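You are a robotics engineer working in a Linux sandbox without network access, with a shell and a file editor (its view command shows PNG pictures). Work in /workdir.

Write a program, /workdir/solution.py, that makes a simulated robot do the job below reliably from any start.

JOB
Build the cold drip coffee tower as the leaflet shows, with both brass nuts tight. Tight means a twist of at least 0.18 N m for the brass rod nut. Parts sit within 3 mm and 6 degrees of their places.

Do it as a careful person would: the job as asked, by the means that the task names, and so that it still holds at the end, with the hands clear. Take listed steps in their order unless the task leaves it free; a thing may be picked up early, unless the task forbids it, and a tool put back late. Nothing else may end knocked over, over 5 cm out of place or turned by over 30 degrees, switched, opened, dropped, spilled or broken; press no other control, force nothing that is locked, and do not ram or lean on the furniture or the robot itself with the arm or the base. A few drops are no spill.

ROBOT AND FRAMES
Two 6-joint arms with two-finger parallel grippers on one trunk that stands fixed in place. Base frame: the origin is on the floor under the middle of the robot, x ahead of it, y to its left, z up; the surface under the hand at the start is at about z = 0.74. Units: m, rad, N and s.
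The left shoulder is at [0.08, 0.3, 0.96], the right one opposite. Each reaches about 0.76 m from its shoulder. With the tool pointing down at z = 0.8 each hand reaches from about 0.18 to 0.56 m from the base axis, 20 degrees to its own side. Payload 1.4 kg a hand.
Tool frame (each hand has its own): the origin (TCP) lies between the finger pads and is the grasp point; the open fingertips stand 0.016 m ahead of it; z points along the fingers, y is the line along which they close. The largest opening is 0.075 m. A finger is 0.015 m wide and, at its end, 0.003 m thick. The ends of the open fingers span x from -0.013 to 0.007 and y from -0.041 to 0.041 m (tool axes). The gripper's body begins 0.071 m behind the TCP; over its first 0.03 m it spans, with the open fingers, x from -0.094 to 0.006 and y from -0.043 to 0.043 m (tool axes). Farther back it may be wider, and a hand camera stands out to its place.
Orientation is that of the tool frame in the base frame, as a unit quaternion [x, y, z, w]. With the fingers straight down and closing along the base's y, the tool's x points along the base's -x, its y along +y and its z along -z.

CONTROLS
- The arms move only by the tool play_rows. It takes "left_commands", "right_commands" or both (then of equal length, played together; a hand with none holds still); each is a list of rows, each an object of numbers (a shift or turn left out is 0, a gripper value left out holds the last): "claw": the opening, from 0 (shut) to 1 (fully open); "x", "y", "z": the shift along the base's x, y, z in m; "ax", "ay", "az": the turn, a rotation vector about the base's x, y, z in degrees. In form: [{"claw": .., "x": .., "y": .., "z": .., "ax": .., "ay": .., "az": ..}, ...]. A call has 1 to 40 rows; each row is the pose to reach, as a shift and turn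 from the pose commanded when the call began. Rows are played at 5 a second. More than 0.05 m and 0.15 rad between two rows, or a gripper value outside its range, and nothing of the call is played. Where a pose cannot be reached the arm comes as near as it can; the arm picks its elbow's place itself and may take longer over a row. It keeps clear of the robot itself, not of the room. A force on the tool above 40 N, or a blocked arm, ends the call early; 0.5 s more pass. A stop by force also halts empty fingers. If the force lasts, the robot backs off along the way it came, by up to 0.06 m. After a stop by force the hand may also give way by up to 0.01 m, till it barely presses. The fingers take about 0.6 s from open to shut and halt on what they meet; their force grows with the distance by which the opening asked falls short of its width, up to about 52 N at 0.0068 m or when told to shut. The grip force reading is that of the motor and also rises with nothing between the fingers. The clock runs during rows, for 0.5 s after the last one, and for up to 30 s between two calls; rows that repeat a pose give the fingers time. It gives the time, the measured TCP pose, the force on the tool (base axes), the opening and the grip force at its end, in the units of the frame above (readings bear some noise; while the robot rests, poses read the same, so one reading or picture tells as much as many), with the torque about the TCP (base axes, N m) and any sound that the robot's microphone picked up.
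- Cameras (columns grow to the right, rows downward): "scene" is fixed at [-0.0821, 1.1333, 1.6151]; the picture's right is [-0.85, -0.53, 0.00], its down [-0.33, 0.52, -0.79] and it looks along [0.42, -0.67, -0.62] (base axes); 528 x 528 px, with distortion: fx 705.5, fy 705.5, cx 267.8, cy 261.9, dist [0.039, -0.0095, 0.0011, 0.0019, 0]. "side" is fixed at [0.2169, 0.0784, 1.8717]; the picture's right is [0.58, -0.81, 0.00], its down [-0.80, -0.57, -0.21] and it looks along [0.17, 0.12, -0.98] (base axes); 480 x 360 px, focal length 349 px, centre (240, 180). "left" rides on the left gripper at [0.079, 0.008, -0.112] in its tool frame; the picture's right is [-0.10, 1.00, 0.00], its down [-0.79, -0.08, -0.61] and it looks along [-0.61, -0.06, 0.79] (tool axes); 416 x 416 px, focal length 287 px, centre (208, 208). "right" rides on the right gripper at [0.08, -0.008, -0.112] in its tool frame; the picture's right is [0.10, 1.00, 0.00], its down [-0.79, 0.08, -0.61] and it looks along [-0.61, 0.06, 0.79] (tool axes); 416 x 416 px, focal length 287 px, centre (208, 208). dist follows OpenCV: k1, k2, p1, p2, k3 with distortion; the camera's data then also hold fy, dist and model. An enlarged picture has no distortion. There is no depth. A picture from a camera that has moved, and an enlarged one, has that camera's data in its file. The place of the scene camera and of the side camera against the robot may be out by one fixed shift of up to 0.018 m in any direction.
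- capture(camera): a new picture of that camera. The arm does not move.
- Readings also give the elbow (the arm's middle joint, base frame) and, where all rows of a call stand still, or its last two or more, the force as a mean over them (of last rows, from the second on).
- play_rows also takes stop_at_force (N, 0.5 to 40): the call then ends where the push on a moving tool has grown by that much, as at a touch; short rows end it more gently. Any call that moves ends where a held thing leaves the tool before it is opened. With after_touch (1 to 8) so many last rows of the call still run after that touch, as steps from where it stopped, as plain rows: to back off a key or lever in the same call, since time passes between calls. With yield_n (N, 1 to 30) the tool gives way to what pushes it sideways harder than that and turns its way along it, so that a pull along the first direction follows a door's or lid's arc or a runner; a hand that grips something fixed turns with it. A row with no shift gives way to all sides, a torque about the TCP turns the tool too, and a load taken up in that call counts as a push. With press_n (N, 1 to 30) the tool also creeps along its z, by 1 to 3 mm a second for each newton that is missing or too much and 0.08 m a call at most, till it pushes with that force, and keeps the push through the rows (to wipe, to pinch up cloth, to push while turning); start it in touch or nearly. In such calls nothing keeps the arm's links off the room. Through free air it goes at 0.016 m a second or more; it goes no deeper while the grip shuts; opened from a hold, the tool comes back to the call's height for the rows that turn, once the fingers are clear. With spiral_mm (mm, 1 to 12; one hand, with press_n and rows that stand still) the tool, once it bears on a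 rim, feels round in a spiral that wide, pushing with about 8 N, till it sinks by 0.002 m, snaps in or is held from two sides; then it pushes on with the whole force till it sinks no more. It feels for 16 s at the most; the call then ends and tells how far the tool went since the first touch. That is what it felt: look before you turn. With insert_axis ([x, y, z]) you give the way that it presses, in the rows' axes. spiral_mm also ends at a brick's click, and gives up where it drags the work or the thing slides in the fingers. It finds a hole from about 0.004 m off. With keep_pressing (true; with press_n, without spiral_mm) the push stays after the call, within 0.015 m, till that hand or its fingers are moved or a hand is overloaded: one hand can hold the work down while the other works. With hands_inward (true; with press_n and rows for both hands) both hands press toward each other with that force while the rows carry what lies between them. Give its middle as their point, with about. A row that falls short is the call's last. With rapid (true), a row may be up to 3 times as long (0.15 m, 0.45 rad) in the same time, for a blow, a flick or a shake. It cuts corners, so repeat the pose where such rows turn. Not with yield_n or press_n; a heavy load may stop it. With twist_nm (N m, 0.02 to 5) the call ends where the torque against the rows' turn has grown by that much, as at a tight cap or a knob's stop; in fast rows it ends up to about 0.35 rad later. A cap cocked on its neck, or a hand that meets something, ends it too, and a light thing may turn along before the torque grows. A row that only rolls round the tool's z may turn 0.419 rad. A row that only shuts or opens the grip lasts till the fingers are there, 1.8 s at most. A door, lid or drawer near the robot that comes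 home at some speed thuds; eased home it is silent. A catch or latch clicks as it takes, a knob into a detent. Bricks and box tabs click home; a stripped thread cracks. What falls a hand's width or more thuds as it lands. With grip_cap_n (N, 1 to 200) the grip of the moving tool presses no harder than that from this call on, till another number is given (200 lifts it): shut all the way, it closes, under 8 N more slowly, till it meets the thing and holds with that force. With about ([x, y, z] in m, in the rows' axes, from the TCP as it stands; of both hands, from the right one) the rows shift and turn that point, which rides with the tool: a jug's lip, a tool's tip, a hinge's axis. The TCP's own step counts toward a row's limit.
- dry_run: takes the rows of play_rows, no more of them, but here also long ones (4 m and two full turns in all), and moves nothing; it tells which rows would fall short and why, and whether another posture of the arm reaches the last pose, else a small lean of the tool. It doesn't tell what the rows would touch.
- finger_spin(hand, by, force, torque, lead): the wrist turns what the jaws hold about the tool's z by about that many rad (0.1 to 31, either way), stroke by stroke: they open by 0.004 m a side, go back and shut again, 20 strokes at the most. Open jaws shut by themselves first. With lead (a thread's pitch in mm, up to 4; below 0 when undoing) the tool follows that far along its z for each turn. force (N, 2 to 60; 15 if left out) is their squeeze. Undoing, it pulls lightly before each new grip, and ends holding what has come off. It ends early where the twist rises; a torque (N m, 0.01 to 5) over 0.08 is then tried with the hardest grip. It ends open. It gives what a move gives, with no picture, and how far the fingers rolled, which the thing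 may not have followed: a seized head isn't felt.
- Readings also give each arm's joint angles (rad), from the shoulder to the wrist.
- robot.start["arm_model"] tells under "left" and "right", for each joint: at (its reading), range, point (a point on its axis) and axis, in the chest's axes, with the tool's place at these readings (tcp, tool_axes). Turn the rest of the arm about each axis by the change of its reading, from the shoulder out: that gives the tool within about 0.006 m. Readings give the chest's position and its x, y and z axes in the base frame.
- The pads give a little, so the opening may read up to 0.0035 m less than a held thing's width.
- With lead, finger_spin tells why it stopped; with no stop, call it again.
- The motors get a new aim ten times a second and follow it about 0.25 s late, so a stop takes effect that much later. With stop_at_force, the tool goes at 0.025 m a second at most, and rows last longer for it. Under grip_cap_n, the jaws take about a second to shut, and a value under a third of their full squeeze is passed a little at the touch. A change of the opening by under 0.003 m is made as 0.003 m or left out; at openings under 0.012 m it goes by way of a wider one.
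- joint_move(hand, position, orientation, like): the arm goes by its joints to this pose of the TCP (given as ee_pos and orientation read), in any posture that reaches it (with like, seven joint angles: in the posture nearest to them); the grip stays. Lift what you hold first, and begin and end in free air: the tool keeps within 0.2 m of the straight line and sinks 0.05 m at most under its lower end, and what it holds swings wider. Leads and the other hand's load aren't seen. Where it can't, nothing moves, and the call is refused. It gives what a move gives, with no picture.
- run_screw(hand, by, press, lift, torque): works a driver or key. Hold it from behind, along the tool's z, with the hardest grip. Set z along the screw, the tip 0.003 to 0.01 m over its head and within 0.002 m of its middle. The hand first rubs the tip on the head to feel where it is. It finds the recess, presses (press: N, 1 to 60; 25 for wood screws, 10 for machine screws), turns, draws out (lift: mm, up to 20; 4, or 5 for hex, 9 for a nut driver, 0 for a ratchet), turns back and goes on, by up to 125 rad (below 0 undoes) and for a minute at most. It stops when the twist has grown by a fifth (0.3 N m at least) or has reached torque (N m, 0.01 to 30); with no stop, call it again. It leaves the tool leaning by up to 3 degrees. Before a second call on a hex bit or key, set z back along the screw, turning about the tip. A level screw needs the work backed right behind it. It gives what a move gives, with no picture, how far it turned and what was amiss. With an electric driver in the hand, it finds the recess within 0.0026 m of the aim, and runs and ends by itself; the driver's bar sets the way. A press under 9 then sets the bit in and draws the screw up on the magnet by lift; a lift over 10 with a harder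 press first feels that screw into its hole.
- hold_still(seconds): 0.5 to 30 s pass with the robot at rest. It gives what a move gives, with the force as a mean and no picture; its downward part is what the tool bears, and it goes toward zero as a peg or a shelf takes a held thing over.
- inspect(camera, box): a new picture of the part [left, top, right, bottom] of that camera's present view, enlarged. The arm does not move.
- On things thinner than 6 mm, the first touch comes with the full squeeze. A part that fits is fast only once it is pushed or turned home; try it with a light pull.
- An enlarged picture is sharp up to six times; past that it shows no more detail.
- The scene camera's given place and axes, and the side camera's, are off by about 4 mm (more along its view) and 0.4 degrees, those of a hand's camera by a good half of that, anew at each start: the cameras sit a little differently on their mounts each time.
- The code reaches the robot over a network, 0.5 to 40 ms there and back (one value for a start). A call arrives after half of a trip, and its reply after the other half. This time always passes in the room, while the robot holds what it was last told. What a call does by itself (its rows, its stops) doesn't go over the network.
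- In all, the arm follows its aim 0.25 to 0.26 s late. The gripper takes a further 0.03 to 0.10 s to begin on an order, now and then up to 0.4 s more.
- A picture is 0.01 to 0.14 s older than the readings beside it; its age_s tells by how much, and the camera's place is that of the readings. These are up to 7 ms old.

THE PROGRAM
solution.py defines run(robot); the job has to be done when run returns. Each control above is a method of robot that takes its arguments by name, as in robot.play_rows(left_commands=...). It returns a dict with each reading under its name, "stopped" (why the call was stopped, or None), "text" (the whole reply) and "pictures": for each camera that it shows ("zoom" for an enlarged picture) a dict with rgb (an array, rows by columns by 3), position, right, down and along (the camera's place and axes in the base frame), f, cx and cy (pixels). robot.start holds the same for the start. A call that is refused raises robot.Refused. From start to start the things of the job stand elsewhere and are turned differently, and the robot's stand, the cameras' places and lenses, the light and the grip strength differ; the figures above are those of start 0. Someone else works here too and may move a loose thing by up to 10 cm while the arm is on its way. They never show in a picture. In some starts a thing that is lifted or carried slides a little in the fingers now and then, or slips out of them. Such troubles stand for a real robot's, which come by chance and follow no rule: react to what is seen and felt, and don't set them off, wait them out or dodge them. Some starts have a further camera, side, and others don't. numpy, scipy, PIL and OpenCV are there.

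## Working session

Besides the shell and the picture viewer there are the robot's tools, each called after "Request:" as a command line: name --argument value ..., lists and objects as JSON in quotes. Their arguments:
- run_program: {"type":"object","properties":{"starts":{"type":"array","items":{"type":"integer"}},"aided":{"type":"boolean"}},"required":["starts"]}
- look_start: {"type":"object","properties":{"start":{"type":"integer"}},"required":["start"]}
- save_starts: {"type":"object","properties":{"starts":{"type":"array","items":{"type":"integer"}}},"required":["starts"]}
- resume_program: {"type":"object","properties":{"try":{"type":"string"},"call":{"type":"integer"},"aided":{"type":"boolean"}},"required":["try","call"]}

Start 0 reads:
t: 0.0
left_ee_pos: [0.2646, 0.2992, 1.0054]
left_orientation: [0.003, 1.0, 0.01, 0.008]
left_force: [-0.3, 1.1, -0.9]
left_torque: [0.03, -0.02, -0.04]
left_opening: 0.0749
left_grasp_force: 0.1
left_joint angles: [0.017, -0.099, 0.0, 1.817, 1.408, 1.592, 0.012]
left_elbow: [0.0541, 0.3001, 1.2229]
right_ee_pos: [0.3133, -0.3566, 0.9609]
right_orientation: [0.008, 1.0, 0.002, -0.013]
right_force: [0.9, 0.1, -0.5]
right_torque: [0.0, 0.08, -0.02]
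right_opening: 0.0749
right_grasp_force: 0.1
right_joint angles: [-0.19, 0.145, 0.0, 1.752, 1.272, 1.571, -0.175]
right_elbow: [0.1169, -0.3109, 1.221]
chest position: [-0.0001, 0.0001, 0.96]
chest axes: [[1.0, -0.0002, 0.0], [0.0002, 1.0, 0.0], [0.0, 0.0, 1.0]]
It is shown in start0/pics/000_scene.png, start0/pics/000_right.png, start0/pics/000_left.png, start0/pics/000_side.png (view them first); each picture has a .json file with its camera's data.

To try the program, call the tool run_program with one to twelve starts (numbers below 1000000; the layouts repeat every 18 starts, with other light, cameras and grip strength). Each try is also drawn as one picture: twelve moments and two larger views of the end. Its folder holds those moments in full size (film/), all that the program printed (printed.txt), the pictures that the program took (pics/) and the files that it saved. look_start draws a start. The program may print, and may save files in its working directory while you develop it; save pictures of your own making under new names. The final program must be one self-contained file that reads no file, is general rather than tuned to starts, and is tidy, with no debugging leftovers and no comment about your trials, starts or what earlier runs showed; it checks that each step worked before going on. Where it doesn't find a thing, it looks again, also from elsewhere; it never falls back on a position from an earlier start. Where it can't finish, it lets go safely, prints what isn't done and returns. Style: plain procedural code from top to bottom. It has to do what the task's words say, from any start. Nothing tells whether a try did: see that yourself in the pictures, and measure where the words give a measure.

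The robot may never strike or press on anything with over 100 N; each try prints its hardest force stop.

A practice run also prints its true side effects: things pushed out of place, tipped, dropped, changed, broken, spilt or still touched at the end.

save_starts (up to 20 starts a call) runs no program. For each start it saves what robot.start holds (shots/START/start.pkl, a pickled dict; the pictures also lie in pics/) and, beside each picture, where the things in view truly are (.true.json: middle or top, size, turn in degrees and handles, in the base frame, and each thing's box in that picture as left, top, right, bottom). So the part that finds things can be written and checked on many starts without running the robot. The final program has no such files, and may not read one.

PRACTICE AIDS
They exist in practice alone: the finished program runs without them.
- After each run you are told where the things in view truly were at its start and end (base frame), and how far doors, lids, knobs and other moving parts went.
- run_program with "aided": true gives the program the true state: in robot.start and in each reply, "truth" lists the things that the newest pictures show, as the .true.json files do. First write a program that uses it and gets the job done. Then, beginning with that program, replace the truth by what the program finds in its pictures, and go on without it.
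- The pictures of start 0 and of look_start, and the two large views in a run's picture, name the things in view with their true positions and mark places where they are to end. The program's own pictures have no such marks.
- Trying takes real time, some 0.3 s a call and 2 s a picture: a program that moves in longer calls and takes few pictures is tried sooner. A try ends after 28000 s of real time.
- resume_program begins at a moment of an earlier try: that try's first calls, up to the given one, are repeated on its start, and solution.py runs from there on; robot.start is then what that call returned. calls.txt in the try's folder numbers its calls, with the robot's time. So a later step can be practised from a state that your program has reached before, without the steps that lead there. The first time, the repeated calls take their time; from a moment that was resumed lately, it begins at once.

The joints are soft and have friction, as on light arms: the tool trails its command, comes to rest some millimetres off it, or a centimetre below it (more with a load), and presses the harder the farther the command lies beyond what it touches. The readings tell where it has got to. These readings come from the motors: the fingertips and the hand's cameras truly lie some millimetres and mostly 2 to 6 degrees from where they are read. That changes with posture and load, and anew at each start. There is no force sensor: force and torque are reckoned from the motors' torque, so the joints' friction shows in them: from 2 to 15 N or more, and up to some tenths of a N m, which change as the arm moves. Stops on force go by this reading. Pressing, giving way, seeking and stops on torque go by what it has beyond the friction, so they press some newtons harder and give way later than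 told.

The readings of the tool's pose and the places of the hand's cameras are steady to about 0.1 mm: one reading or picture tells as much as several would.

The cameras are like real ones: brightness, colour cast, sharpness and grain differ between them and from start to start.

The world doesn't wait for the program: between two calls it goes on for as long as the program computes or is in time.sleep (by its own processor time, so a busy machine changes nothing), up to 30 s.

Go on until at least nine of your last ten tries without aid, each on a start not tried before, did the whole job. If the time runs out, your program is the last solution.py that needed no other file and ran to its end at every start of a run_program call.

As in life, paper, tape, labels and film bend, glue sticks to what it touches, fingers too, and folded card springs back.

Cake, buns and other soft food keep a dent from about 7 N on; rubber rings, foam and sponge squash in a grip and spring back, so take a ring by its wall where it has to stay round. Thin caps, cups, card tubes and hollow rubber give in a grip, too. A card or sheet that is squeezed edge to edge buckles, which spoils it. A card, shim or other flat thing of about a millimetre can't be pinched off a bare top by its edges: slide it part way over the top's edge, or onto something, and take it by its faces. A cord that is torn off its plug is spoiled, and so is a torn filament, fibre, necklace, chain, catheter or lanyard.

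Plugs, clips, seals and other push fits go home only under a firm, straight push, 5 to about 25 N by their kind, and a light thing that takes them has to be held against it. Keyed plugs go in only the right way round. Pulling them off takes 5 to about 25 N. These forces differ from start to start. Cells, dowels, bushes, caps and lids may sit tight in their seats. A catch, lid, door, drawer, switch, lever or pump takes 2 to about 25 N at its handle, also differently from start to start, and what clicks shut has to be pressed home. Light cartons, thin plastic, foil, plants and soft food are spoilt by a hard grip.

```bash
cd /workdir; ls -laR . | head -50; for f in start0/pics/*.json; do echo $f; cat $f; echo; done; nproc; free -g; python3 -c "import cv2, numpy, scipy; print(cv2.__version__, numpy.__version__, scipy.__version__)"
```

```text
.:
total 16
drwxr-xr-x  4 agent agent 4096 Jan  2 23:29 .
drwxr-xr-x 22 root  root  4096 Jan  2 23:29 ..
drwxr-xr-x  2 agent agent 4096 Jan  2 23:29 pics
drwxr-xr-x  3 agent agent 4096 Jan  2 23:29 start0

./pics:
total 8
drwxr-xr-x 2 agent agent 4096 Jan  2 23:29 .
drwxr-xr-x 4 agent agent 4096 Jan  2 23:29 ..

./start0:
total 12
drwxr-xr-x 3 agent agent 4096 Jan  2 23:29 .
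drwxr-xr-x 4 agent agent 4096 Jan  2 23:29 ..
drwxr-xr-x 2 agent agent 4096 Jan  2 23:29 pics

./start0/pics:
total 1196
drwxr-xr-x 2 agent agent   4096 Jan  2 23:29 .
drwxr-xr-x 3 agent agent   4096 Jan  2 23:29 ..
-rw-r--r-- 1 agent agent    199 Jan  1  1970 000_left.json
-rw-r--r-- 1 agent agent 267232 Jan  1  1970 000_left.png
-rw-r--r-- 1 agent agent    198 Jan  1  1970 000_right.json
-rw-r--r-- 1 agent agent 230120 Jan  1  1970 000_right.png
-rw-r--r-- 1 agent agent    277 Jan  1  1970 000_scene.json
-rw-r--r-- 1 agent agent 421364 Jan  1  1970 000_scene.png
-rw-r--r-- 1 agent agent    196 Jan  1  1970 000_side.json
-rw-r--r-- 1 agent agent 272513 Jan  1  1970 000_side.png
start0/pics/000_left.json
{"position": [0.1836, 0.3065, 1.1166], "right": [0.1016, 0.9947, 0.0211], "down": [0.7769, -0.0926, 0.6227], "along": [0.6213, -0.0468, -0.7822], "f": 286.9, "cx": 208.0, "cy": 208.0, "age_s": 0.035}
start0/pics/000_right.json
{"position": [0.2366, -0.3632, 1.0749], "right": [-0.0818, 0.9967, 0.0063], "down": [0.804, 0.0623, 0.5915], "along": [0.5891, 0.0535, -0.8063], "f": 286.9, "cx": 208.0, "cy": 208.0, "age_s": 0.022}
start0/pics/000_scene.json
{"position": [-0.0821, 1.1333, 1.6151], "right": [-0.8477, -0.5305, 0.0], "down": [-0.3265, 0.5217, -0.7882], "along": [0.4181, -0.6681, -0.6155], "f": 705.5, "cx": 267.8, "cy": 261.9, "fy": 705.5, "dist": [0.039, -0.0095, 0.0011, 0.0019, 0], "model": "radial", "age_s": 0.019}
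start0/pics/000_side.json
{"position": [0.2169, 0.0784, 1.8717], "right": [0.581, -0.8139, 0.0], "down": [-0.7959, -0.5682, -0.2088], "along": [0.1699, 0.1213, -0.978], "f": 349.4, "cx": 240.0, "cy": 180.0, "age_s": 0.025}
2
               total        used        free      shared  buff/cache   available
Mem:               3           0           3           0           0           3
Swap:              0           0           0
4.12.0 2.3.5 1.16.1
```

View /workdir/start0/pics/000_scene.png

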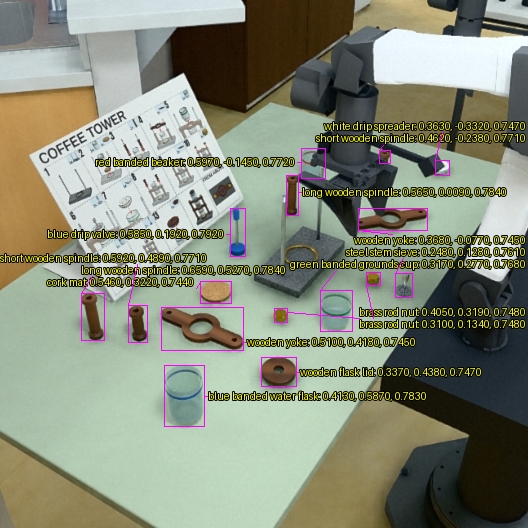

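View /workdir/start0/pics/000_right.png

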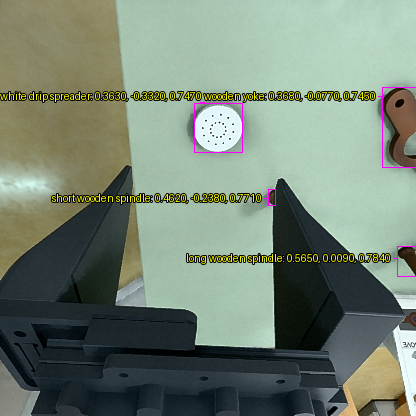

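View /workdir/start0/pics/000_left.png

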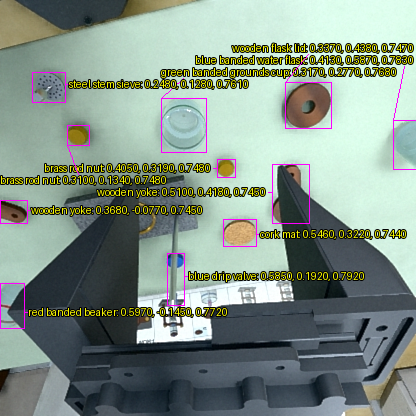

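View /workdir/start0/pics/000_side.png

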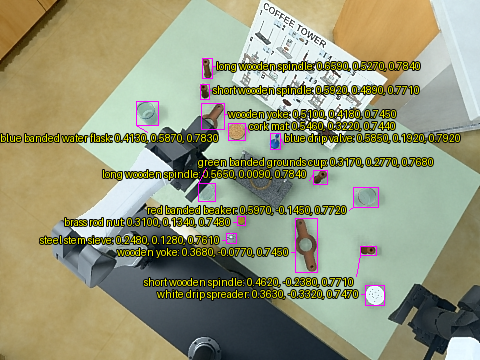

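Request:
save_starts --starts '[0,1,2,3,4,5,6,7,8,9,10,11,12,13,14,15,16,17]'

```text
shots/0: start.pkl, pics/000_scene.true.json, pics/000_right.true.json, pics/000_left.true.json, pics/000_side.true.json
shots/1: start.pkl, pics/000_scene.true.json, pics/000_right.true.json, pics/000_left.true.json, pics/000_side.true.json
shots/2: start.pkl, pics/000_scene.true.json, pics/000_right.true.json, pics/000_left.true.json, pics/000_side.true.json
shots/3: start.pkl, pics/000_scene.true.json, pics/000_right.true.json, pics/000_left.true.json, pics/000_side.true.json
shots/4: start.pkl, pics/000_scene.true.json, pics/000_right.true.json, pics/000_left.true.json, pics/000_side.true.json
shots/5: start.pkl, pics/000_scene.true.json, pics/000_right.true.json, pics/000_left.true.json, pics/000_side.true.json
shots/6: start.pkl, pics/000_scene.true.json, pics/000_right.true.json, pics/000_left.true.json, pics/000_side.true.json
shots/7: start.pkl, pics/000_scene.true.json, pics/000_right.true.json, pics/000_left.true.json, pics/000_side.true.json
shots/8: start.pkl, pics/000_scene.true.json, pics/000_right.true.json, pics/000_left.true.json, pics/000_side.true.json
shots/9: start.pkl, pics/000_scene.true.json, pics/000_right.true.json, pics/000_left.true.json, pics/000_side.true.json
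shots/10: start.pkl, pics/000_scene.true.json, pics/000_right.true.json, pics/000_left.true.json, pics/000_side.true.json
shots/11: start.pkl, pics/000_scene.true.json, pics/000_right.true.json, pics/000_left.true.json, pics/000_side.true.json
shots/12: start.pkl, pics/000_scene.true.json, pics/000_right.true.json, pics/000_left.true.json, pics/000_side.true.json
shots/13: start.pkl, pics/000_scene.true.json, pics/000_right.true.json, pics/000_left.true.json, pics/000_side.true.json
shots/14: start.pkl, pics/000_scene.true.json, pics/000_right.true.json, pics/000_left.true.json, pics/000_side.true.json
shots/15: start.pkl, pics/000_scene.true.json, pics/000_right.true.json, pics/000_left.true.json, pics/000_side.true.json
shots/16: start.pkl, pics/000_scene.true.json, pics/000_right.true.json, pics/000_left.true.json, pics/000_side.true.json
shots/17: start.pkl, pics/000_scene.true.json, pics/000_right.true.json, pics/000_left.true.json, pics/000_side.true.json
```

```bash
cd /workdir; cat > solution.py <<'EOF'
import numpy as np, pickle
from PIL import Image
def run(robot):
    s = robot.start
    print({k:v for k,v in s.items() if k!='pictures'})
    for i,box in enumerate([[20,70,240,290],[30,130,120,220],[90,100,180,190],[130,70,220,160],[60,190,150,280],[120,160,210,250],[150,130,240,220]]):
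        r = robot.inspect(camera='scene', box=box)
        p = r['pictures']['zoom']
        print(r.keys(), r.get('t'), {k:v for k,v in p.items() if k!='rgb'}, p['rgb'].shape)
    for i,box in enumerate([[240,0,400,120],[245,10,325,70],[310,30,390,90],[245,40,325,100],[310,60,390,120]]):
        r = robot.inspect(camera='side', box=box)
        p = r['pictures']['zoom']
        print(r['text'], {k:v for k,v in p.items() if k!='rgb'}, p['rgb'].shape)
EOF
```

```text
(no output)
```

Request:
run_program --starts '[0]' --aided true

```text
start 0: the program ran to its end; ended at 0 s after 12 calls; force stops 0; side effects: none; picture: runs/002_start0/film.png
truly, at the start (base frame, m): cork mat middle [0.546, 0.322, 0.744], turned -111.0 degrees; red banded beaker middle [0.597, -0.145, 0.772], turned 15.0 degrees; long wooden spindle middle [0.659, 0.527, 0.784], turned -102.0 degrees; short wooden spindle middle [0.592, 0.489, 0.771], turned -59.0 degrees; wooden yoke middle [0.51, 0.418, 0.745], turned 2.0 degrees; long wooden spindle middle [0.565, 0.009, 0.784], turned 18.0 degrees; short wooden spindle middle [0.462, -0.238, 0.771], turned -68.0 degrees; wooden yoke middle [0.368, -0.077, 0.745], turned 49.0 degrees; green banded grounds cup middle [0.317, 0.277, 0.768], turned -31.0 degrees; blue banded water flask middle [0.413, 0.587, 0.783], turned -97.0 degrees; steel stem sieve middle [0.248, 0.128, 0.761], turned 31.0 degrees; white drip spreader middle [0.363, -0.332, 0.747], turned 176.0 degrees; blue drip valve middle [0.585, 0.192, 0.792], turned 74.0 degrees; wooden flask lid middle [0.337, 0.438, 0.747], turned -150.0 degrees; brass rod nut middle [0.405, 0.319, 0.748], turned 169.0 degrees; brass rod nut middle [0.31, 0.134, 0.748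], turned -83.0 degrees
truly, at the end (base frame, m): cork mat middle [0.546, 0.322, 0.744], turned -111.0 degrees; red banded beaker middle [0.597, -0.145, 0.772], turned 15.0 degrees; long wooden spindle middle [0.659, 0.527, 0.784], turned -102.0 degrees; short wooden spindle middle [0.592, 0.489, 0.771], turned -59.0 degrees; wooden yoke middle [0.51, 0.418, 0.745], turned 2.0 degrees; long wooden spindle middle [0.565, 0.009, 0.784], turned 18.0 degrees; short wooden spindle middle [0.462, -0.238, 0.771], turned -68.0 degrees; wooden yoke middle [0.368, -0.077, 0.745], turned 49.0 degrees; green banded grounds cup middle [0.317, 0.277, 0.768], turned -31.0 degrees; blue banded water flask middle [0.413, 0.587, 0.783], turned -97.0 degrees; steel stem sieve middle [0.248, 0.128, 0.761], turned 31.0 degrees; white drip spreader middle [0.363, -0.332, 0.747], turned 176.0 degrees; blue drip valve middle [0.585, 0.192, 0.792], turned 74.0 degrees; wooden flask lid middle [0.337, 0.438, 0.747], turned -150.0 degrees; brass rod nut middle [0.405, 0.319, 0.748], turned 169.0 degrees; brass rod nut middle [0.31, 0.134, 0.748], turned -83.0 degrees
 an f, cx and cy of its own', 'truth', 'pictures']) None {'position': array([-0.0821,  1.1333,  1.6151]), 'right': array([-0.8477, -0.5305,  0.    ]), 'down': array([-0.3265,  0.5217, -0.7882]), 'along': array([ 0.4181, -0.6681, -0.6155]), 'f': 4140.5, 'cx': 1218.3, 'cy': 421.8, 'age_s': 0.023} (528, 528, 3)
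dict_keys(['stopped', 'text', '5.87 times; it has an f, cx and cy of its own', 'truth', 'pictures']) None {'position': array([-0.0821,  1.1333,  1.6151]), 'right': array([-0.8477, -0.5305,  0.    ]), 'down': array([-0.3265,  0.5217, -0.7882]), 'along': array([ 0.4181, -0.6681, -0.6155]), 'f': 4140.5, 'cx': 866.9, 'cy': 597.7, 'age_s': 0.02} (528, 528, 3)
dict_keys(['stopped', 'text', '5.87 times; it has an f, cx and cy of its own', 'truth', 'pictures']) None {'position': array([-0.0821,  1.1333,  1.6151]), 'right': array([-0.8477, -0.5305,  0.    ]), 'down': array([-0.3265,  0.5217, -0.7882]), 'along': array([ 0.4181, -0.6681, -0.6155]), 'f': 4140.5, 'cx': 691.3, 'cy': 773.7, 'age_s': 0.026} (528, 528, 3)
3.00 times; it has an f, cx and cy of its own {'position': array([0.2169, 0.0784, 1.8717]), 'right': array([ 0.581 , -0.8139,  0.    ]), 'down': array([-0.7959, -0.5682, -0.2088]), 'along': array([ 0.1699,  0.1213, -0.978 ]), 'f': 1048.3, 'cx': 0.0, 'cy': 540.0, 'age_s': 0.029} (360, 480, 3)
6.00 times; it has an f, cx and cy of its own {'position': array([0.2169, 0.0784, 1.8717]), 'right': array([ 0.581 , -0.8139,  0.    ]), 'down': array([-0.7959, -0.5682, -0.2088]), 'along': array([ 0.1699,  0.1213, -0.978 ]), 'f': 2096.5, 'cx': -30.0, 'cy': 1020.0, 'age_s': 0.036} (360, 480, 3)
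6.00 times; it has an f, cx and cy of its own {'position': array([0.2169, 0.0784, 1.8717]), 'right': array([ 0.581 , -0.8139,  0.    ]), 'down': array([-0.7959, -0.5682, -0.2088]), 'along': array([ 0.1699,  0.1213, -0.978 ]), 'f': 2096.5, 'cx': -420.0, 'cy': 900.0, 'age_s': 0.023} (360, 480, 3)
6.00 times; it has an f, cx and cy of its own {'position': array([0.2169, 0.0784, 1.8717]), 'right': array([ 0.581 , -0.8139,  0.    ]), 'down': array([-0.7959, -0.5682, -0.2088]), 'along': array([ 0.1699,  0.1213, -0.978 ]), 'f': 2096.5, 'cx': -30.0, 'cy': 840.0, 'age_s': 0.03} (360, 480, 3)
6.00 times; it has an f, cx and cy of its own {'position': array([0.2169, 0.0784, 1.8717]), 'right': array([ 0.581 , -0.8139,  0.    ]), 'down': array([-0.7959, -0.5682, -0.2088]), 'along': array([ 0.1699,  0.1213, -0.978 ]), 'f': 2096.5, 'cx': -420.0, 'cy': 720.0, 'age_s': 0.017} (360, 480, 3)
```

```bash
cd /workdir; ls runs/*/ runs/*/pics; head -c 9000 runs/002_start0/printed.txt; echo; cat shots/0/pics/000_side.true.json
```

```text
runs/002_start0/:
calls.txt
film
film.png
pics
printed.txt
solution.py

runs/002_start0/pics:
000_left.json
000_left.png
000_right.json
000_right.png
000_scene.json
000_scene.png
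000_side.json
000_side.png
001_zoom.json
001_zoom.png
002_zoom.json
002_zoom.png
003_zoom.json
003_zoom.png
004_zoom.json
004_zoom.png
005_zoom.json
005_zoom.png
006_zoom.json
006_zoom.png
007_zoom.json
007_zoom.png
008_zoom.json
008_zoom.png
009_zoom.json
009_zoom.png
010_zoom.json
010_zoom.png
011_zoom.json
011_zoom.png
012_zoom.json
012_zoom.png
{'stopped': None, 'text': 't: 0.0\nleft_ee_pos: [0.2646, 0.2992, 1.0054]\nleft_orientation: [0.003, 1.0, 0.01, 0.008]\nleft_force: [-0.3, 1.1, -0.9]\nleft_torque: [0.03, -0.02, -0.04]\nleft_opening: 0.0749\nleft_grasp_force: 0.1\nleft_joint angles: [0.017, -0.099, 0.0, 1.817, 1.408, 1.592, 0.012]\nleft_elbow: [0.0541, 0.3001, 1.2229]\nright_ee_pos: [0.3133, -0.3566, 0.9609]\nright_orientation: [0.008, 1.0, 0.002, -0.013]\nright_force: [0.9, 0.1, -0.5]\nright_torque: [0.0, 0.08, -0.02]\nright_opening: 0.0749\nright_grasp_force: 0.1\nright_joint angles: [-0.19, 0.145, 0.0, 1.752, 1.272, 1.571, -0.175]\nright_elbow: [0.1169, -0.3109, 1.221]\nchest position: [-0.0001, 0.0001, 0.96]\nchest axes: [[1.0, -0.0002, 0.0], [0.0002, 1.0, 0.0], [0.0, 0.0, 1.0]]', 't': 0.0, 'left_ee_pos': [0.2646, 0.2992, 1.0054], 'left_orientation': [0.003, 1.0, 0.01, 0.008], 'left_force': [-0.3, 1.1, -0.9], 'left_torque': [0.03, -0.02, -0.04], 'left_opening': 0.0749, 'left_grasp_force': 0.1, 'left_joint angles': [0.017, -0.099, 0.0, 1.817, 1.408, 1.592, 0.012], 'left_elbow': [0.0541, 0.3001, 1.2229], 'right_ee_pos': [0.3133, -0.3566, 0.9609], 'right_orientation': [0.008, 1.0, 0.002, -0.013], 'right_force': [0.9, 0.1, -0.5], 'right_torque': [0.0, 0.08, -0.02], 'right_opening': 0.0749, 'right_grasp_force': 0.1, 'right_joint angles': [-0.19, 0.145, 0.0, 1.752, 1.272, 1.571, -0.175], 'right_elbow': [0.1169, -0.3109, 1.221], 'chest position': [-0.0001, 0.0001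, 0.96], 'chest axes': [[1.0, -0.0002, 0.0], [0.0002, 1.0, 0.0], [0.0, 0.0, 1.0]], 'truth': [{'name': 'cork mat', 'centre': [0.546, 0.322, 0.744], 'size': [0.058, 0.058, 0.009], 'yaw': -111.0, 'tilt': 0, 'foot_top_z': [0.74, 0.749]}, {'name': 'red banded beaker', 'centre': [0.597, -0.145, 0.772], 'size': [0.056, 0.056, 0.065], 'yaw': 15.0, 'tilt': 0, 'foot_top_z': [0.74, 0.805]}, {'name': 'long wooden spindle', 'centre': [0.659, 0.527, 0.784], 'size': [0.026, 0.026, 0.088], 'yaw': -102.0, 'tilt': 0, 'foot_top_z': [0.74, 0.828]}, {'name': 'short wooden spindle', 'centre': [0.592, 0.489, 0.771], 'size': [0.026, 0.026, 0.062], 'yaw': -59.0, 'tilt': 0, 'foot_top_z': [0.74, 0.802]}, {'name': 'wooden yoke', 'centre': [0.51, 0.418, 0.745], 'size': [0.17, 0.068, 0.01], 'yaw': 2.0, 'tilt': 0, 'foot_top_z': [0.74, 0.75]}, {'name': 'long wooden spindle', 'centre': [0.565, 0.009, 0.784], 'size': [0.026, 0.026, 0.088], 'yaw': 18.0, 'tilt': 0, 'foot_top_z': [0.74, 0.828]}, {'name': 'short wooden spindle', 'centre': [0.462, -0.238, 0.771], 'size': [0.026, 0.026, 0.062], 'yaw': -68.0, 'tilt': 0, 'foot_top_z': [0.74, 0.802]}, {'name': 'wooden yoke', 'centre': [0.368, -0.077, 0.745], 'size': [0.17, 0.068, 0.01], 'yaw': 49.0, 'tilt': 0, 'foot_top_z': [0.74, 0.75]}, {'name': 'green banded grounds cup', 'centre': [0.317, 0.277, 0.768], 'size': [0.054, 0.054, 0.056], 'yaw': -31.0, 'tilt': 0, 'foot_top_z': [0.74, 0.796]}, {'name': 'blue banded water flask', 'centre': [0.413, 0.587, 0.783], 'size': [0.056, 0.056, 0.086], 'yaw': -97.0, 'tilt': 0, 'foot_top_z': [0.74, 0.826]}, {'name': 'steel stem sieve', 'centre': [0.248, 0.128, 0.761], 'size': [0.032, 0.032, 0.043], 'yaw': 31.0, 'tilt': 0, 'foot_top_z': [0.74, 0.783]}, {'name': 'white drip spreader', 'centre': [0.363, -0.332, 0.747], 'size': [0.056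, 0.056, 0.014], 'yaw': 176.0, 'tilt': 0, 'foot_top_z': [0.74, 0.754]}, {'name': 'blue drip valve', 'centre': [0.585, 0.192, 0.792], 'size': [0.032, 0.032, 0.104], 'yaw': 74.0, 'tilt': 0, 'foot_top_z': [0.74, 0.844]}, {'name': 'wooden flask lid', 'centre': [0.337, 0.438, 0.747], 'size': [0.058, 0.058, 0.015], 'yaw': -150.0, 'tilt': 0, 'foot_top_z': [0.74, 0.755]}, {'name': 'brass rod nut', 'centre': [0.405, 0.319, 0.748], 'size': [0.026, 0.026, 0.016], 'yaw': 169.0, 'tilt': 0, 'foot_top_z': [0.74, 0.756]}, {'name': 'brass rod nut', 'centre': [0.31, 0.134, 0.748], 'size': [0.026, 0.026, 0.016], 'yaw': -83.0, 'tilt': 0, 'foot_top_z': [0.74, 0.756]}], 'arm_model': {'left': {'at': [0.01693, -0.09879, 0.0, 1.81654, 1.409, 1.59087, 0.01222], 'range': [[-2.58309, 3.01942], [-1.53589, 2.05949], [0.0, 0.0], [0.03491, 3.05433], [-1.53589, 1.53589], [0.03491, 3.10669], [-2.05949, 2.05949]], 'point': [[0.06, 0.3, -0.0409], [0.08, 0.2996, 0.0], [0.08, 0.2996, 0.0], [0.0539, 0.3001, 0.2627], [0.3051, 0.2958, 0.2862], [0.3456, 0.2952, 0.2128], [0.3067, 0.2965, 0.1769]], 'axis': [[0.0, 0.0, -1.0], [0.0169, 0.9999, 0.0], [0.0, 0.0, 0.0], [0.0169, 0.9999, 0.0], [0.0169, 0.9999, 0.0], [0.9997, -0.0169, 0.0149], [-0.0152, -0.0199, 0.9997]], 'slides': [False, False, False, False, False, False, False], 'tcp': [0.2647, 0.2993, 0.0453], 'tool_axes': [[-0.9999, 0.0047, -0.0151], [0.0044, 0.9998, 0.0199], [0.0152, 0.0199, -0.9997]]}, 'right': {'at': [-0.19007, 0.14416, 0.0, 1.75161, 1.27269, 1.57167, -0.17418], 'range': [[-2.58309, 3.01942], [-1.53589, 2.05949], [0.0, 0.0], [0.03491, 3.05433], [-1.53589, 1.53589], [0.03491, 3.10669], [-2.05949, 2.05949]], 'point': [[0.06, -0.3, -0.0409], [0.0796, -0.3038, 0.0], [0.0796, -0.3038, 0.0], [0.1169, -0.3109, 0.2613], [0.3637, -0.3584, 0.2399], [0.4005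, -0.3655, 0.1649], [0.3608, -0.3579, 0.1306]], 'axis': [[0.0, 0.0, 1.0], [0.189, 0.982, 0.0], [0.0, 0.0, 0.0], [0.189, 0.982, 0.0], [0.189, 0.982, 0.0], [-0.9816, 0.1889, 0.0269], [-0.0266, 0.0042, -0.9996]], 'slides': [False, False, False, False, False, False, False], 'tcp': [0.3133, -0.3567, 0.0009], 'tool_axes': [[-0.9995, 0.0158, 0.0267], [0.0159, 0.9999, 0.0038], [-0.0266, 0.0042, -0.9996]]}}}
dict_keys(['stopped', 'text', '2.40 times; it has an f, cx and cy of its own', 'truth', 'pictures']) None {'position': array([-0.0821,  1.1333,  1.6151]), 'right': array([-0.8477, -0.5305,  0.    ]), 'down': array([-0.3265,  0.5217, -0.7882]), 'along': array([ 0.4181, -0.6681, -0.6155]), 'f': 1695.8, 'cx': 594.2, 'cy': 460.4, 'age_s': 0.026} (528, 528, 3)
dict_keys(['stopped', 'text', '5.87 times; it has an f, cx and cy of its own', 'truth', 'pictures']) None {'position': array([-0.0821,  1.1333,  1.6151]), 'right': array([-0.8477, -0.5305,  0.    ]), 'down': array([-0.3265,  0.5217, -0.7882]), 'along': array([ 0.4181, -0.6681, -0.6155]), 'f': 4144.2, 'cx': 1394.3, 'cy': 773.7, 'age_s': 0.022} (528, 528, 3)
dict_keys(['stopped', 'text', '5.87 times; it has an f, cx and cy of its own', 'truth', 'pictures']) None {'position': array([-0.0821,  1.1333,  1.6151]), 'right': array([-0.8477, -0.5305,  0.    ]), 'down': array([-0.3265,  0.5217, -0.7882]), 'along': array([ 0.4181, -0.6681, -0.6155]), 'f': 4144.2, 'cx': 1043.3, 'cy': 949.7, 'age_s': 0.029} (528, 528, 3)
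dict_keys(['stopped', 'text', '5.87 times; it has an f, cx and cy of its own', 'truth', 'pictures']) None {'position': array([-0.0821,  1.1333,  1.6151]), 'right': array([-0.8477, -0.5305,  0.    ]), 'down': array([-0.3265,  0.5217, -0.7882]), 'along': array([ 0.4181, -0.6681, -0.6155]), 'f': 4144.2, 'cx': 808.6, 'cy': 1125.8, 'age_s': 0.026} (528, 528, 3)
dict_keys(['stopped', 'text', '5.87 times; it has an f, cx and cy of its own', 'truth', 'pictures']) None {'position': array([-0.0821,  1.1333,  1.6151]), 'right': array([-0.8477, -0.5305,  0.    ]), 'down': array([-0.3265,  0.5217, -0.7882]), 'along': array([ 0.4181, -0.6681, -0.6155]), 'f': 4140.5, 'cx': 1218.3, 'cy': 421.8, 'age_s': 0.023} (528, 528, 3)
dict_keys(['stopped', 'text', '5.87 times; it has an f, cx and cy of its own', 'truth', 'pictures']) None {'position': array([-0.0821,  1.1333,  1.6151]), 'right': array([-0.8477, -0.5305,  0.    ]), 'down': array([-0.3265,  0.5217, -0.7882]), 'along': array([ 0.4181, -0.6681, -0.6155]), 'f': 4140.5, 'cx': 866.9, 'cy': 597.7, 'age_s': 0.02} (528, 528, 3)
dict_keys(['stopped', 'text', '5.87 times; it has an f, cx and cy of its own', 'truth', 'pictures']) None {'position': array([-0.0821,  1.1333,  1.6151]), 'right': array([-0.8477, -0.5305,  0.    ]), 'down': array([-0.3265,  0.5217, -0.7882]), 'along': array([ 0.4181, -0.6681, -0.6155]), 'f': 4140.5, 'cx': 691.3, 'cy': 773.7, 'age_s': 0.026} (528, 528, 3)
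3.00 times; it has an f, cx and cy of its own {'position': array([0.2169, 0.0784, 1.8717]), 'right': array([ 0.581 , -0.8139,  0.    ]), 'down': array([-0.7959, -0.5682, -0.2088]), 'along': array([ 0.1699,  0.1213, -0.978 ]), 'f': 1048.3, 'cx': 0.0, 'cy': 540.0, 'age_s': 0.029} (360, 480, 3)
6.00 times; it has an f, cx and cy of its own {'position': array([0.2169, 0.0784, 1.8717]), 'right': array([ 0.581 , -0.8139,  0.    ]), 'down': array([-0.7959, -0.5682, -0.2088]), 'along': array([ 0.1699,  0.1213, -0.978 ]), 'f': 2096.5, 'cx': -30.0, 'cy': 1020.0, 'age_s': 0.036} (360, 480, 3)
6.00 times; it has an f, cx and cy of its own {'position': array([0.2169, 0.0784, 1.8717]), 'right': array([ 0.581 , -0.8139,  0.    ]), 'down': array([-0.7959, -0.5682, -0.2088]), 'along': array([ 0.1699,  0.1213, -0.978 ]), 'f': 2096.5, 'cx': -420.0, 'cy': 900.0, 'age_s': 0.023} (360, 480, 3)
6.00 times; it has an f, cx and cy of its own {'position': array([0.2169, 0.0784, 1.8717]), 'right': array([ 0.581 , -0.8139,  0.    ]), 'down': arra
{"time_s": 0.0, "things": [{"name": "cork mat", "centre": [0.546, 0.322, 0.744], "size": [0.058, 0.058, 0.009], "yaw": -111.0, "tilt": 0, "foot_top_z": [0.74, 0.749], "box": [228, 123, 245, 140]}, {"name": "red banded beaker", "centre": [0.597, -0.145, 0.772], "size": [0.056, 0.056, 0.065], "yaw": 15.0, "tilt": 0, "foot_top_z": [0.74, 0.805], "box": [353, 187, 378, 207]}, {"name": "long wooden spindle", "centre": [0.659, 0.527, 0.784], "size": [0.026, 0.026, 0.088], "yaw": -102.0, "tilt": 0, "foot_top_z": [0.74, 0.828], "box": [202, 58, 212, 78]}, {"name": "short wooden spindle", "centre": [0.592, 0.489, 0.771], "size": [0.026, 0.026, 0.062], "yaw": -59.0, "tilt": 0, "foot_top_z": [0.74, 0.802], "box": [200, 84, 209, 99]}, {"name": "wooden yoke", "centre":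 [0.51, 0.418, 0.745], "size": [0.17, 0.068, 0.01], "yaw": 2.0, "tilt": 0, "foot_top_z": [0.74, 0.75], "box": [201, 103, 224, 129]}, {"name": "long wooden spindle", "centre": [0.565, 0.009, 0.784], "size": [0.026, 0.026, 0.088], "yaw": 18.0, "tilt": 0, "foot_top_z": [0.74, 0.828], "box": [313, 170, 327, 184]}, {"name": "short wooden spindle", "centre": [0.462, -0.238, 0.771], "size": [0.026, 0.026, 0.062], "yaw": -68.0, "tilt": 0, "foot_top_z": [0.74, 0.802], "box": [360, 246, 376, 255]}, {"name": "wooden yoke", "centre": [0.368, -0.077, 0.745], "size": [0.17, 0.068, 0.01], "yaw": 49.0, "tilt": 0, "foot_top_z": [0.74, 0.75], "box": [295, 218, 317, 272]}, {"name": "green banded grounds cup", "centre": [0.317, 0.277, 0.768], "size": [0.054, 0.054, 0.056], "yaw": -31.0, "tilt": 0, "foot_top_z": [0.74, 0.796], "box": [198, 183, 215, 201]}, {"name": "blue banded water flask", "centre": [0.413, 0.587, 0.783], "size": [0.056, 0.056, 0.086], "yaw": -97.0, "tilt": 0, "foot_top_z": [0.74, 0.826], "box": [136, 101, 158, 125]}, {"name": "steel stem sieve", "centre": [0.248, 0.128, 0.761], "size": [0.032, 0.032, 0.043], "yaw": 31.0, "tilt": 0, "foot_top_z": [0.74, 0.783], "box": [226, 233, 236, 243]}, {"name": "white drip spreader", "centre": [0.363, -0.332, 0.747], "size": [0.056, 0.056, 0.014], "yaw": 176.0, "tilt": 0, "foot_top_z": [0.74, 0.754], "box": [365, 285, 384, 305]}, {"name": "blue drip valve", "centre": [0.585, 0.192, 0.792], "size": [0.032, 0.032, 0.104], "yaw": 74.0, "tilt": 0, "foot_top_z": [0.74, 0.844], "box": [270, 133, 280, 149]}, {"name": "wooden flask lid", "centre": [0.337, 0.438, 0.747], "size": [0.058, 0.058, 0.015], "yaw": -150.0, "tilt": 0, "foot_top_z": [0.74, 0.755]}, {"name": "brass rod nut", "centre": [0.405, 0.319, 0.748], "size": [0.026, 0.026, 0.016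], "yaw": 169.0, "tilt": 0, "foot_top_z": [0.74, 0.756]}, {"name": "brass rod nut", "centre": [0.31, 0.134, 0.748], "size": [0.026, 0.026, 0.016], "yaw": -83.0, "tilt": 0, "foot_top_z": [0.74, 0.756], "box": [237, 216, 245, 225]}]}
```

View /workdir/runs/002_start0/pics/001_zoom.png

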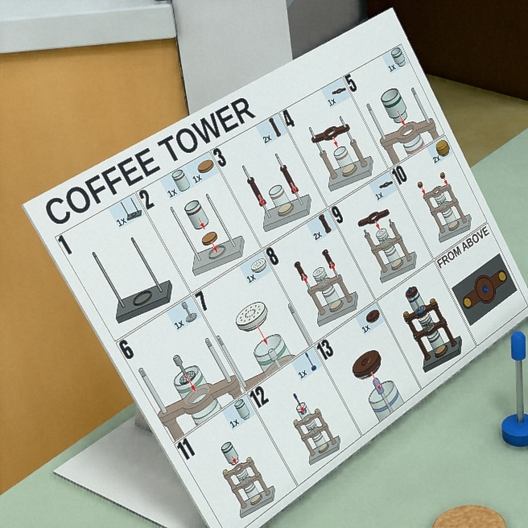

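```bash
cd /workdir; mkdir -p tools; cat > tools/mont.py <<'EOF'
import sys
from PIL import Image, ImageDraw
def mont(files, out, cols=3, size=None, label=True):
    ims=[Image.open(f).convert('RGB') if isinstance(f,str) else f for f in files]
    if size: ims=[im.resize((size,int(size*im.height/im.width)),Image.LANCZOS) for im in ims]
    w=max(i.width for i in ims);h=max(i.height for i in ims)
    rows=(len(ims)+cols-1)//cols
    M=Image.new('RGB',(w*min(cols,len(ims)),h*rows))
    d=ImageDraw.Draw(M)
    for k,im in enumerate(ims):
        M.paste(im,(k%cols*w,k//cols*h))
        if label and isinstance(files[k],str): d.text((k%cols*w+2,k//cols*h+2),files[k][-32:],fill=(255,0,255))
    M.save(out)
if __name__=='__main__':
    mont(sys.argv[4:],sys.argv[1],int(sys.argv[2]),int(sys.argv[3]) or None)
EOF
python3 tools/mont.py /tmp/m.png 3 0 runs/002_start0/pics/00[2-7]_zoom.png
```

```text
(no output)
```

View /tmp/m.png

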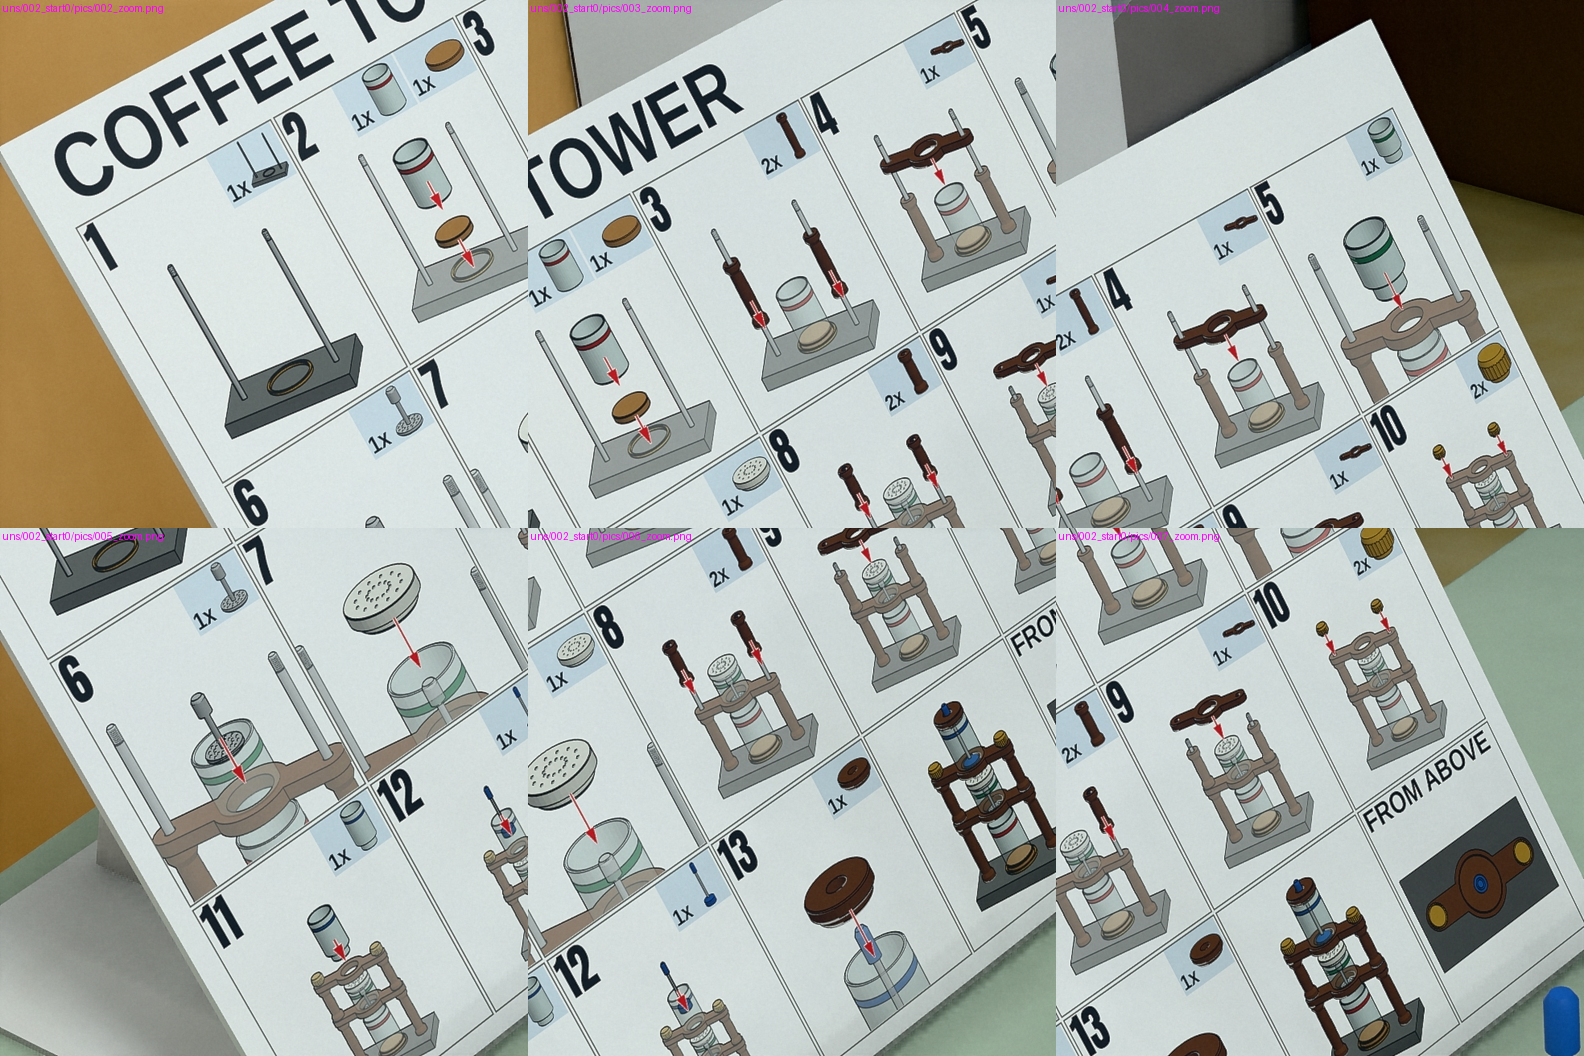

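```bash
cd /workdir; python3 tools/mont.py /tmp/m.png 3 0 shots/{0,1,2,3,4,5,6,7,8}/pics/000_scene.png; python3 tools/mont.py /tmp/m2.png 3 0 shots/{9,10,11,12,13,14,15,16,17}/pics/000_scene.png
python3 - <<'EOF'
import pickle, numpy as np, json
np.set_printoptions(precision=3, suppress=True, linewidth=200)
for s in range(18):
    d=pickle.load(open(f'shots/{s}/start.pkl','rb'))
    print(s, d['left_ee_pos'], d['right_ee_pos'], d['chest position'], list(d['pictures']))
    for c in ('scene','side'):
        if c in d['pictures']:
            p=d['pictures'][c]; print('   ',c,p['position'],p['along'],p['f'],p['rgb'].shape, p.get('dist'), p.get('model'))
    print('    ',[ (d['pictures'][c]['f'],d['pictures'][c]['rgb'].shape, d['pictures'][c].get('dist')) for c in ('left','right')])
EOF
```

```text
0 [0.2646, 0.2992, 1.0054] [0.3133, -0.3566, 0.9609] [-0.0001, 0.0001, 0.96] ['scene', 'right', 'left', 'side']
    scene [-0.082  1.133  1.615] [ 0.418 -0.668 -0.616] 705.5 (528, 528, 3) [ 0.039 -0.009  0.001  0.002  0.   ] radial
    side [0.217 0.078 1.872] [ 0.17   0.121 -0.978] 349.4 (360, 480, 3) None None
     [(286.9, (416, 416, 3), None), (286.9, (416, 416, 3), None)]
1 [0.3213, 0.0838, 0.9648] [0.3158, -0.2887, 0.9628] [0.0, 0.0001, 0.9599] ['scene', 'right', 'left', 'side']
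    scene [0.717 0.598 1.429] [-0.295 -0.739 -0.605] 490.5 (528, 528, 3) [ 0.039 -0.009  0.001  0.002  0.   ] radial
    side [ 0.237 -0.519  1.814] [ 0.184  0.257 -0.949] 271.3 (360, 480, 3) None None
     [(286.9, (416, 416, 3), None), (286.9, (416, 416, 3), None)]
2 [0.3227, 0.2987, 0.9637] [0.271, -0.0258, 0.9636] [-0.0001, 0.0001, 0.96] ['scene', 'right', 'left', 'side']
    scene [0.325 0.969 1.395] [ 0.143 -0.781 -0.608] 469.3 (528, 528, 3) [ 0.039 -0.009  0.001  0.002  0.   ] radial
    side [0.571 0.22  1.864] [-0.048 -0.078 -0.996] 279.4 (360, 480, 3) None None
     [(286.9, (416, 416, 3), None), (286.9, (416, 416, 3), None)]
3 [0.3213, 0.2324, 0.9872] [0.2822, -0.4283, 0.9594] [0.0001, -0.0001, 0.96] ['scene', 'right', 'left', 'side']
    scene [0.878 0.496 1.594] [-0.48  -0.369 -0.796] 430.2 (528, 528, 3) [ 0.039 -0.009  0.001  0.002  0.   ] radial
    side [ 0.22  -0.068  1.828] [ 0.185  0.115 -0.976] 372.5 (360, 480, 3) None None
     [(286.9, (416, 416, 3), None), (286.9, (416, 416, 3), None)]
4 [0.2997, 0.1533, 0.9634] [0.2824, -0.4293, 0.9598] [0.0, 0.0001, 0.96] ['scene', 'right', 'left', 'side']
    scene [0.869 0.658 1.571] [-0.451 -0.484 -0.75 ] 469.9 (528, 528, 3) [ 0.039 -0.009  0.001  0.002  0.   ] radial
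    side [ 0.053 -0.095  2.156] [ 0.329  0.133 -0.935] 494.5 (360, 480, 3) None None
     [(286.9, (416, 416, 3), None), (286.9, (416, 416, 3), None)]
5 [0.1784, 0.5259, 0.961] [0.2714, 0.0132, 0.9638] [0.0, -0.0001, 0.96] ['scene', 'right', 'left', 'side']
    scene [ 0.189 -0.26   1.705] [ 0.261  0.516 -0.816] 536.3 (528, 528, 3) [ 0.039 -0.009  0.001  0.002  0.   ] radial
    side [-0.042  0.337  2.164] [ 0.337 -0.022 -0.941] 494.5 (360, 480, 3) None None
     [(286.9, (416, 416, 3), None), (286.9, (416, 416, 3), None)]
6 [0.2864, 0.1699, 1.0231] [0.264, -0.0572, 0.965] [0.0, 0.0, 0.9599] ['scene', 'right', 'left', 'side']
    scene [0.587 0.691 1.611] [-0.142 -0.55  -0.823] 528.2 (528, 528, 3) [ 0.039 -0.009  0.001  0.002  0.   ] radial
    side [ 0.082 -0.133  2.151] [ 0.331  0.183 -0.925] 494.5 (360, 480, 3) None None
     [(286.9, (416, 416, 3), None), (286.9, (416, 416, 3), None)]
7 [0.3024, 0.137, 1.0045] [0.296, -0.1543, 1.0008] [-0.0002, -0.0, 0.9602] ['scene', 'right', 'left', 'side']
    scene [0.248 0.838 1.432] [ 0.29  -0.728 -0.622] 560.6 (528, 528, 3) [ 0.039 -0.009  0.001  0.002  0.   ] radial
    side [0.104 0.459 2.122] [ 0.304 -0.26  -0.917] 494.5 (360, 480, 3) None None
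     [(286.9, (416, 416, 3), None), (286.9, (416, 416, 3), None)]
8 [0.3329, 0.2166, 0.9633] [0.2884, -0.4208, 0.964] [0.0003, 0.0001, 0.9601] ['scene', 'right', 'left', 'side']
    scene [0.902 0.936 1.821] [-0.304 -0.596 -0.744] 670.8 (528, 528, 3) [ 0.039 -0.009  0.001  0.002  0.   ] radial
    side [0.182 0.05  1.868] [ 0.289 -0.024 -0.957] 384.3 (360, 480, 3) None None
     [(286.9, (416, 416, 3), None), (286.9, (416, 416, 3), None)]
9 [0.303, 0.141, 0.9631] [0.2733, -0.4467, 0.9601] [-0.0, 0.0001, 0.96] ['scene', 'right', 'left', 'side']
    scene [-0.202  0.496  1.913] [ 0.472 -0.338 -0.814] 640.7 (528, 528, 3) [ 0.039 -0.009  0.001  0.002  0.   ] radial
    side [ 0.152 -0.132  1.819] [ 0.291  0.111 -0.95 ] 411.9 (360, 480, 3) None None
     [(286.9, (416, 416, 3), None), (286.9, (416, 416, 3), None)]
10 [0.2287, 0.4955, 1.0256] [0.2675, -0.0676, 0.999] [0.0001, -0.0, 0.9599] ['scene', 'right', 'left', 'side']
    scene [ 1.014 -0.399  1.545] [-0.522  0.481 -0.704] 424.3 (528, 528, 3) [ 0.039 -0.009  0.001  0.002  0.   ] radial
    side [-0.107  1.241  2.032] [ 0.361 -0.61  -0.706] 494.5 (360, 480, 3) None None
     [(286.9, (416, 416, 3), None), (286.9, (416, 416, 3), None)]
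11 [0.2919, 0.4091, 0.9616] [0.3115, -0.2486, 1.0038] [0.0001, -0.0002, 0.9602] ['scene', 'right', 'left', 'side']
    scene [0.694 0.471 1.649] [-0.267 -0.509 -0.818] 516.4 (528, 528, 3) [ 0.039 -0.009  0.001  0.002  0.   ] radial
    side [ 0.202 -0.075  1.85 ] [ 0.18   0.018 -0.984] 367.2 (360, 480, 3) None None
     [(286.9, (416, 416, 3), None), (286.9, (416, 416, 3), None)]
12 [0.2711, 0.4456, 0.9953] [0.3038, -0.1337, 0.9632] [0.0001, 0.0, 0.96] ['scene', 'right', 'left', 'side']
    scene [0.957 0.594 1.945] [-0.37  -0.434 -0.822] 705.2 (528, 528, 3) [ 0.039 -0.009  0.001  0.002  0.   ] radial
    side [0.043 0.127 2.182] [ 0.265 -0.102 -0.959] 494.5 (360, 480, 3) None None
     [(286.9, (416, 416, 3), None), (286.9, (416, 416, 3), None)]
13 [0.2599, 0.466, 1.013] [0.3066, -0.1335, 0.9643] [-0.0001, 0.0, 0.9601] ['scene', 'right', 'left', 'side']
    scene [ 0.719 -1.144  1.579] [-0.269  0.775 -0.571] 698.2 (528, 528, 3) [ 0.039 -0.009  0.001  0.002  0.   ] radial
    side [0.117 0.28  1.845] [ 0.321 -0.218 -0.922] 431.4 (360, 480, 3) None None
     [(286.9, (416, 416, 3), None), (286.9, (416, 416, 3), None)]
14 [0.3101, 0.1201, 0.9633] [0.3024, -0.1368, 0.9637] [0.0002, 0.0001, 0.9601] ['scene', 'right', 'left', 'side']
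    scene [ 1.035 -0.617  1.395] [-0.592  0.526 -0.611] 520.6 (528, 528, 3) [ 0.039 -0.009  0.001  0.002  0.   ] radial
    side [ 0.219 -0.418  1.803] [ 0.187  0.361 -0.914] 346.9 (360, 480, 3) None None
     [(286.9, (416, 416, 3), None), (286.9, (416, 416, 3), None)]
15 [0.2486, 0.4735, 0.9612] [0.2726, -0.4447, 0.9608] [0.0001, 0.0001, 0.9598] ['scene', 'right', 'left', 'side']
    scene [0.358 0.646 1.638] [ 0.238 -0.593 -0.769] 504.4 (528, 528, 3) [ 0.039 -0.009  0.001  0.002  0.   ] radial
    side [0.204 0.069 1.852] [ 0.264 -0.077 -0.962] 367.5 (360, 480, 3) None None
     [(286.9, (416, 416, 3), None), (286.9, (416, 416, 3), None)]
16 [0.2609, 0.0753, 1.0061] [0.3403, -0.2753, 0.9628] [-0.0001, -0.0, 0.9602] ['scene', 'right', 'left', 'side']
    scene [ 1.113 -0.223  1.514] [-0.689  0.135 -0.712] 438.8 (528, 528, 3) [ 0.039 -0.009  0.001  0.002  0.   ] radial
    side [ 0.051 -0.134  2.143] [ 0.26  -0.004 -0.966] 494.5 (360, 480, 3) None None
     [(286.9, (416, 416, 3), None), (286.9, (416, 416, 3), None)]
17 [0.2596, 0.079, 1.0142] [0.3058, -0.25, 0.9634] [-0.0001, 0.0, 0.9599] ['scene', 'right', 'left', 'side']
    scene [ 0.112 -1.036  1.408] [ 0.306  0.779 -0.547] 445.2 (528, 528, 3) [ 0.039 -0.009  0.001  0.002  0.   ] radial
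    side [-0.011 -0.145  2.234] [ 0.35  -0.024 -0.937] 494.5 (360, 480, 3) None None
     [(286.9, (416, 416, 3), None), (286.9, (416, 416, 3), None)]
```

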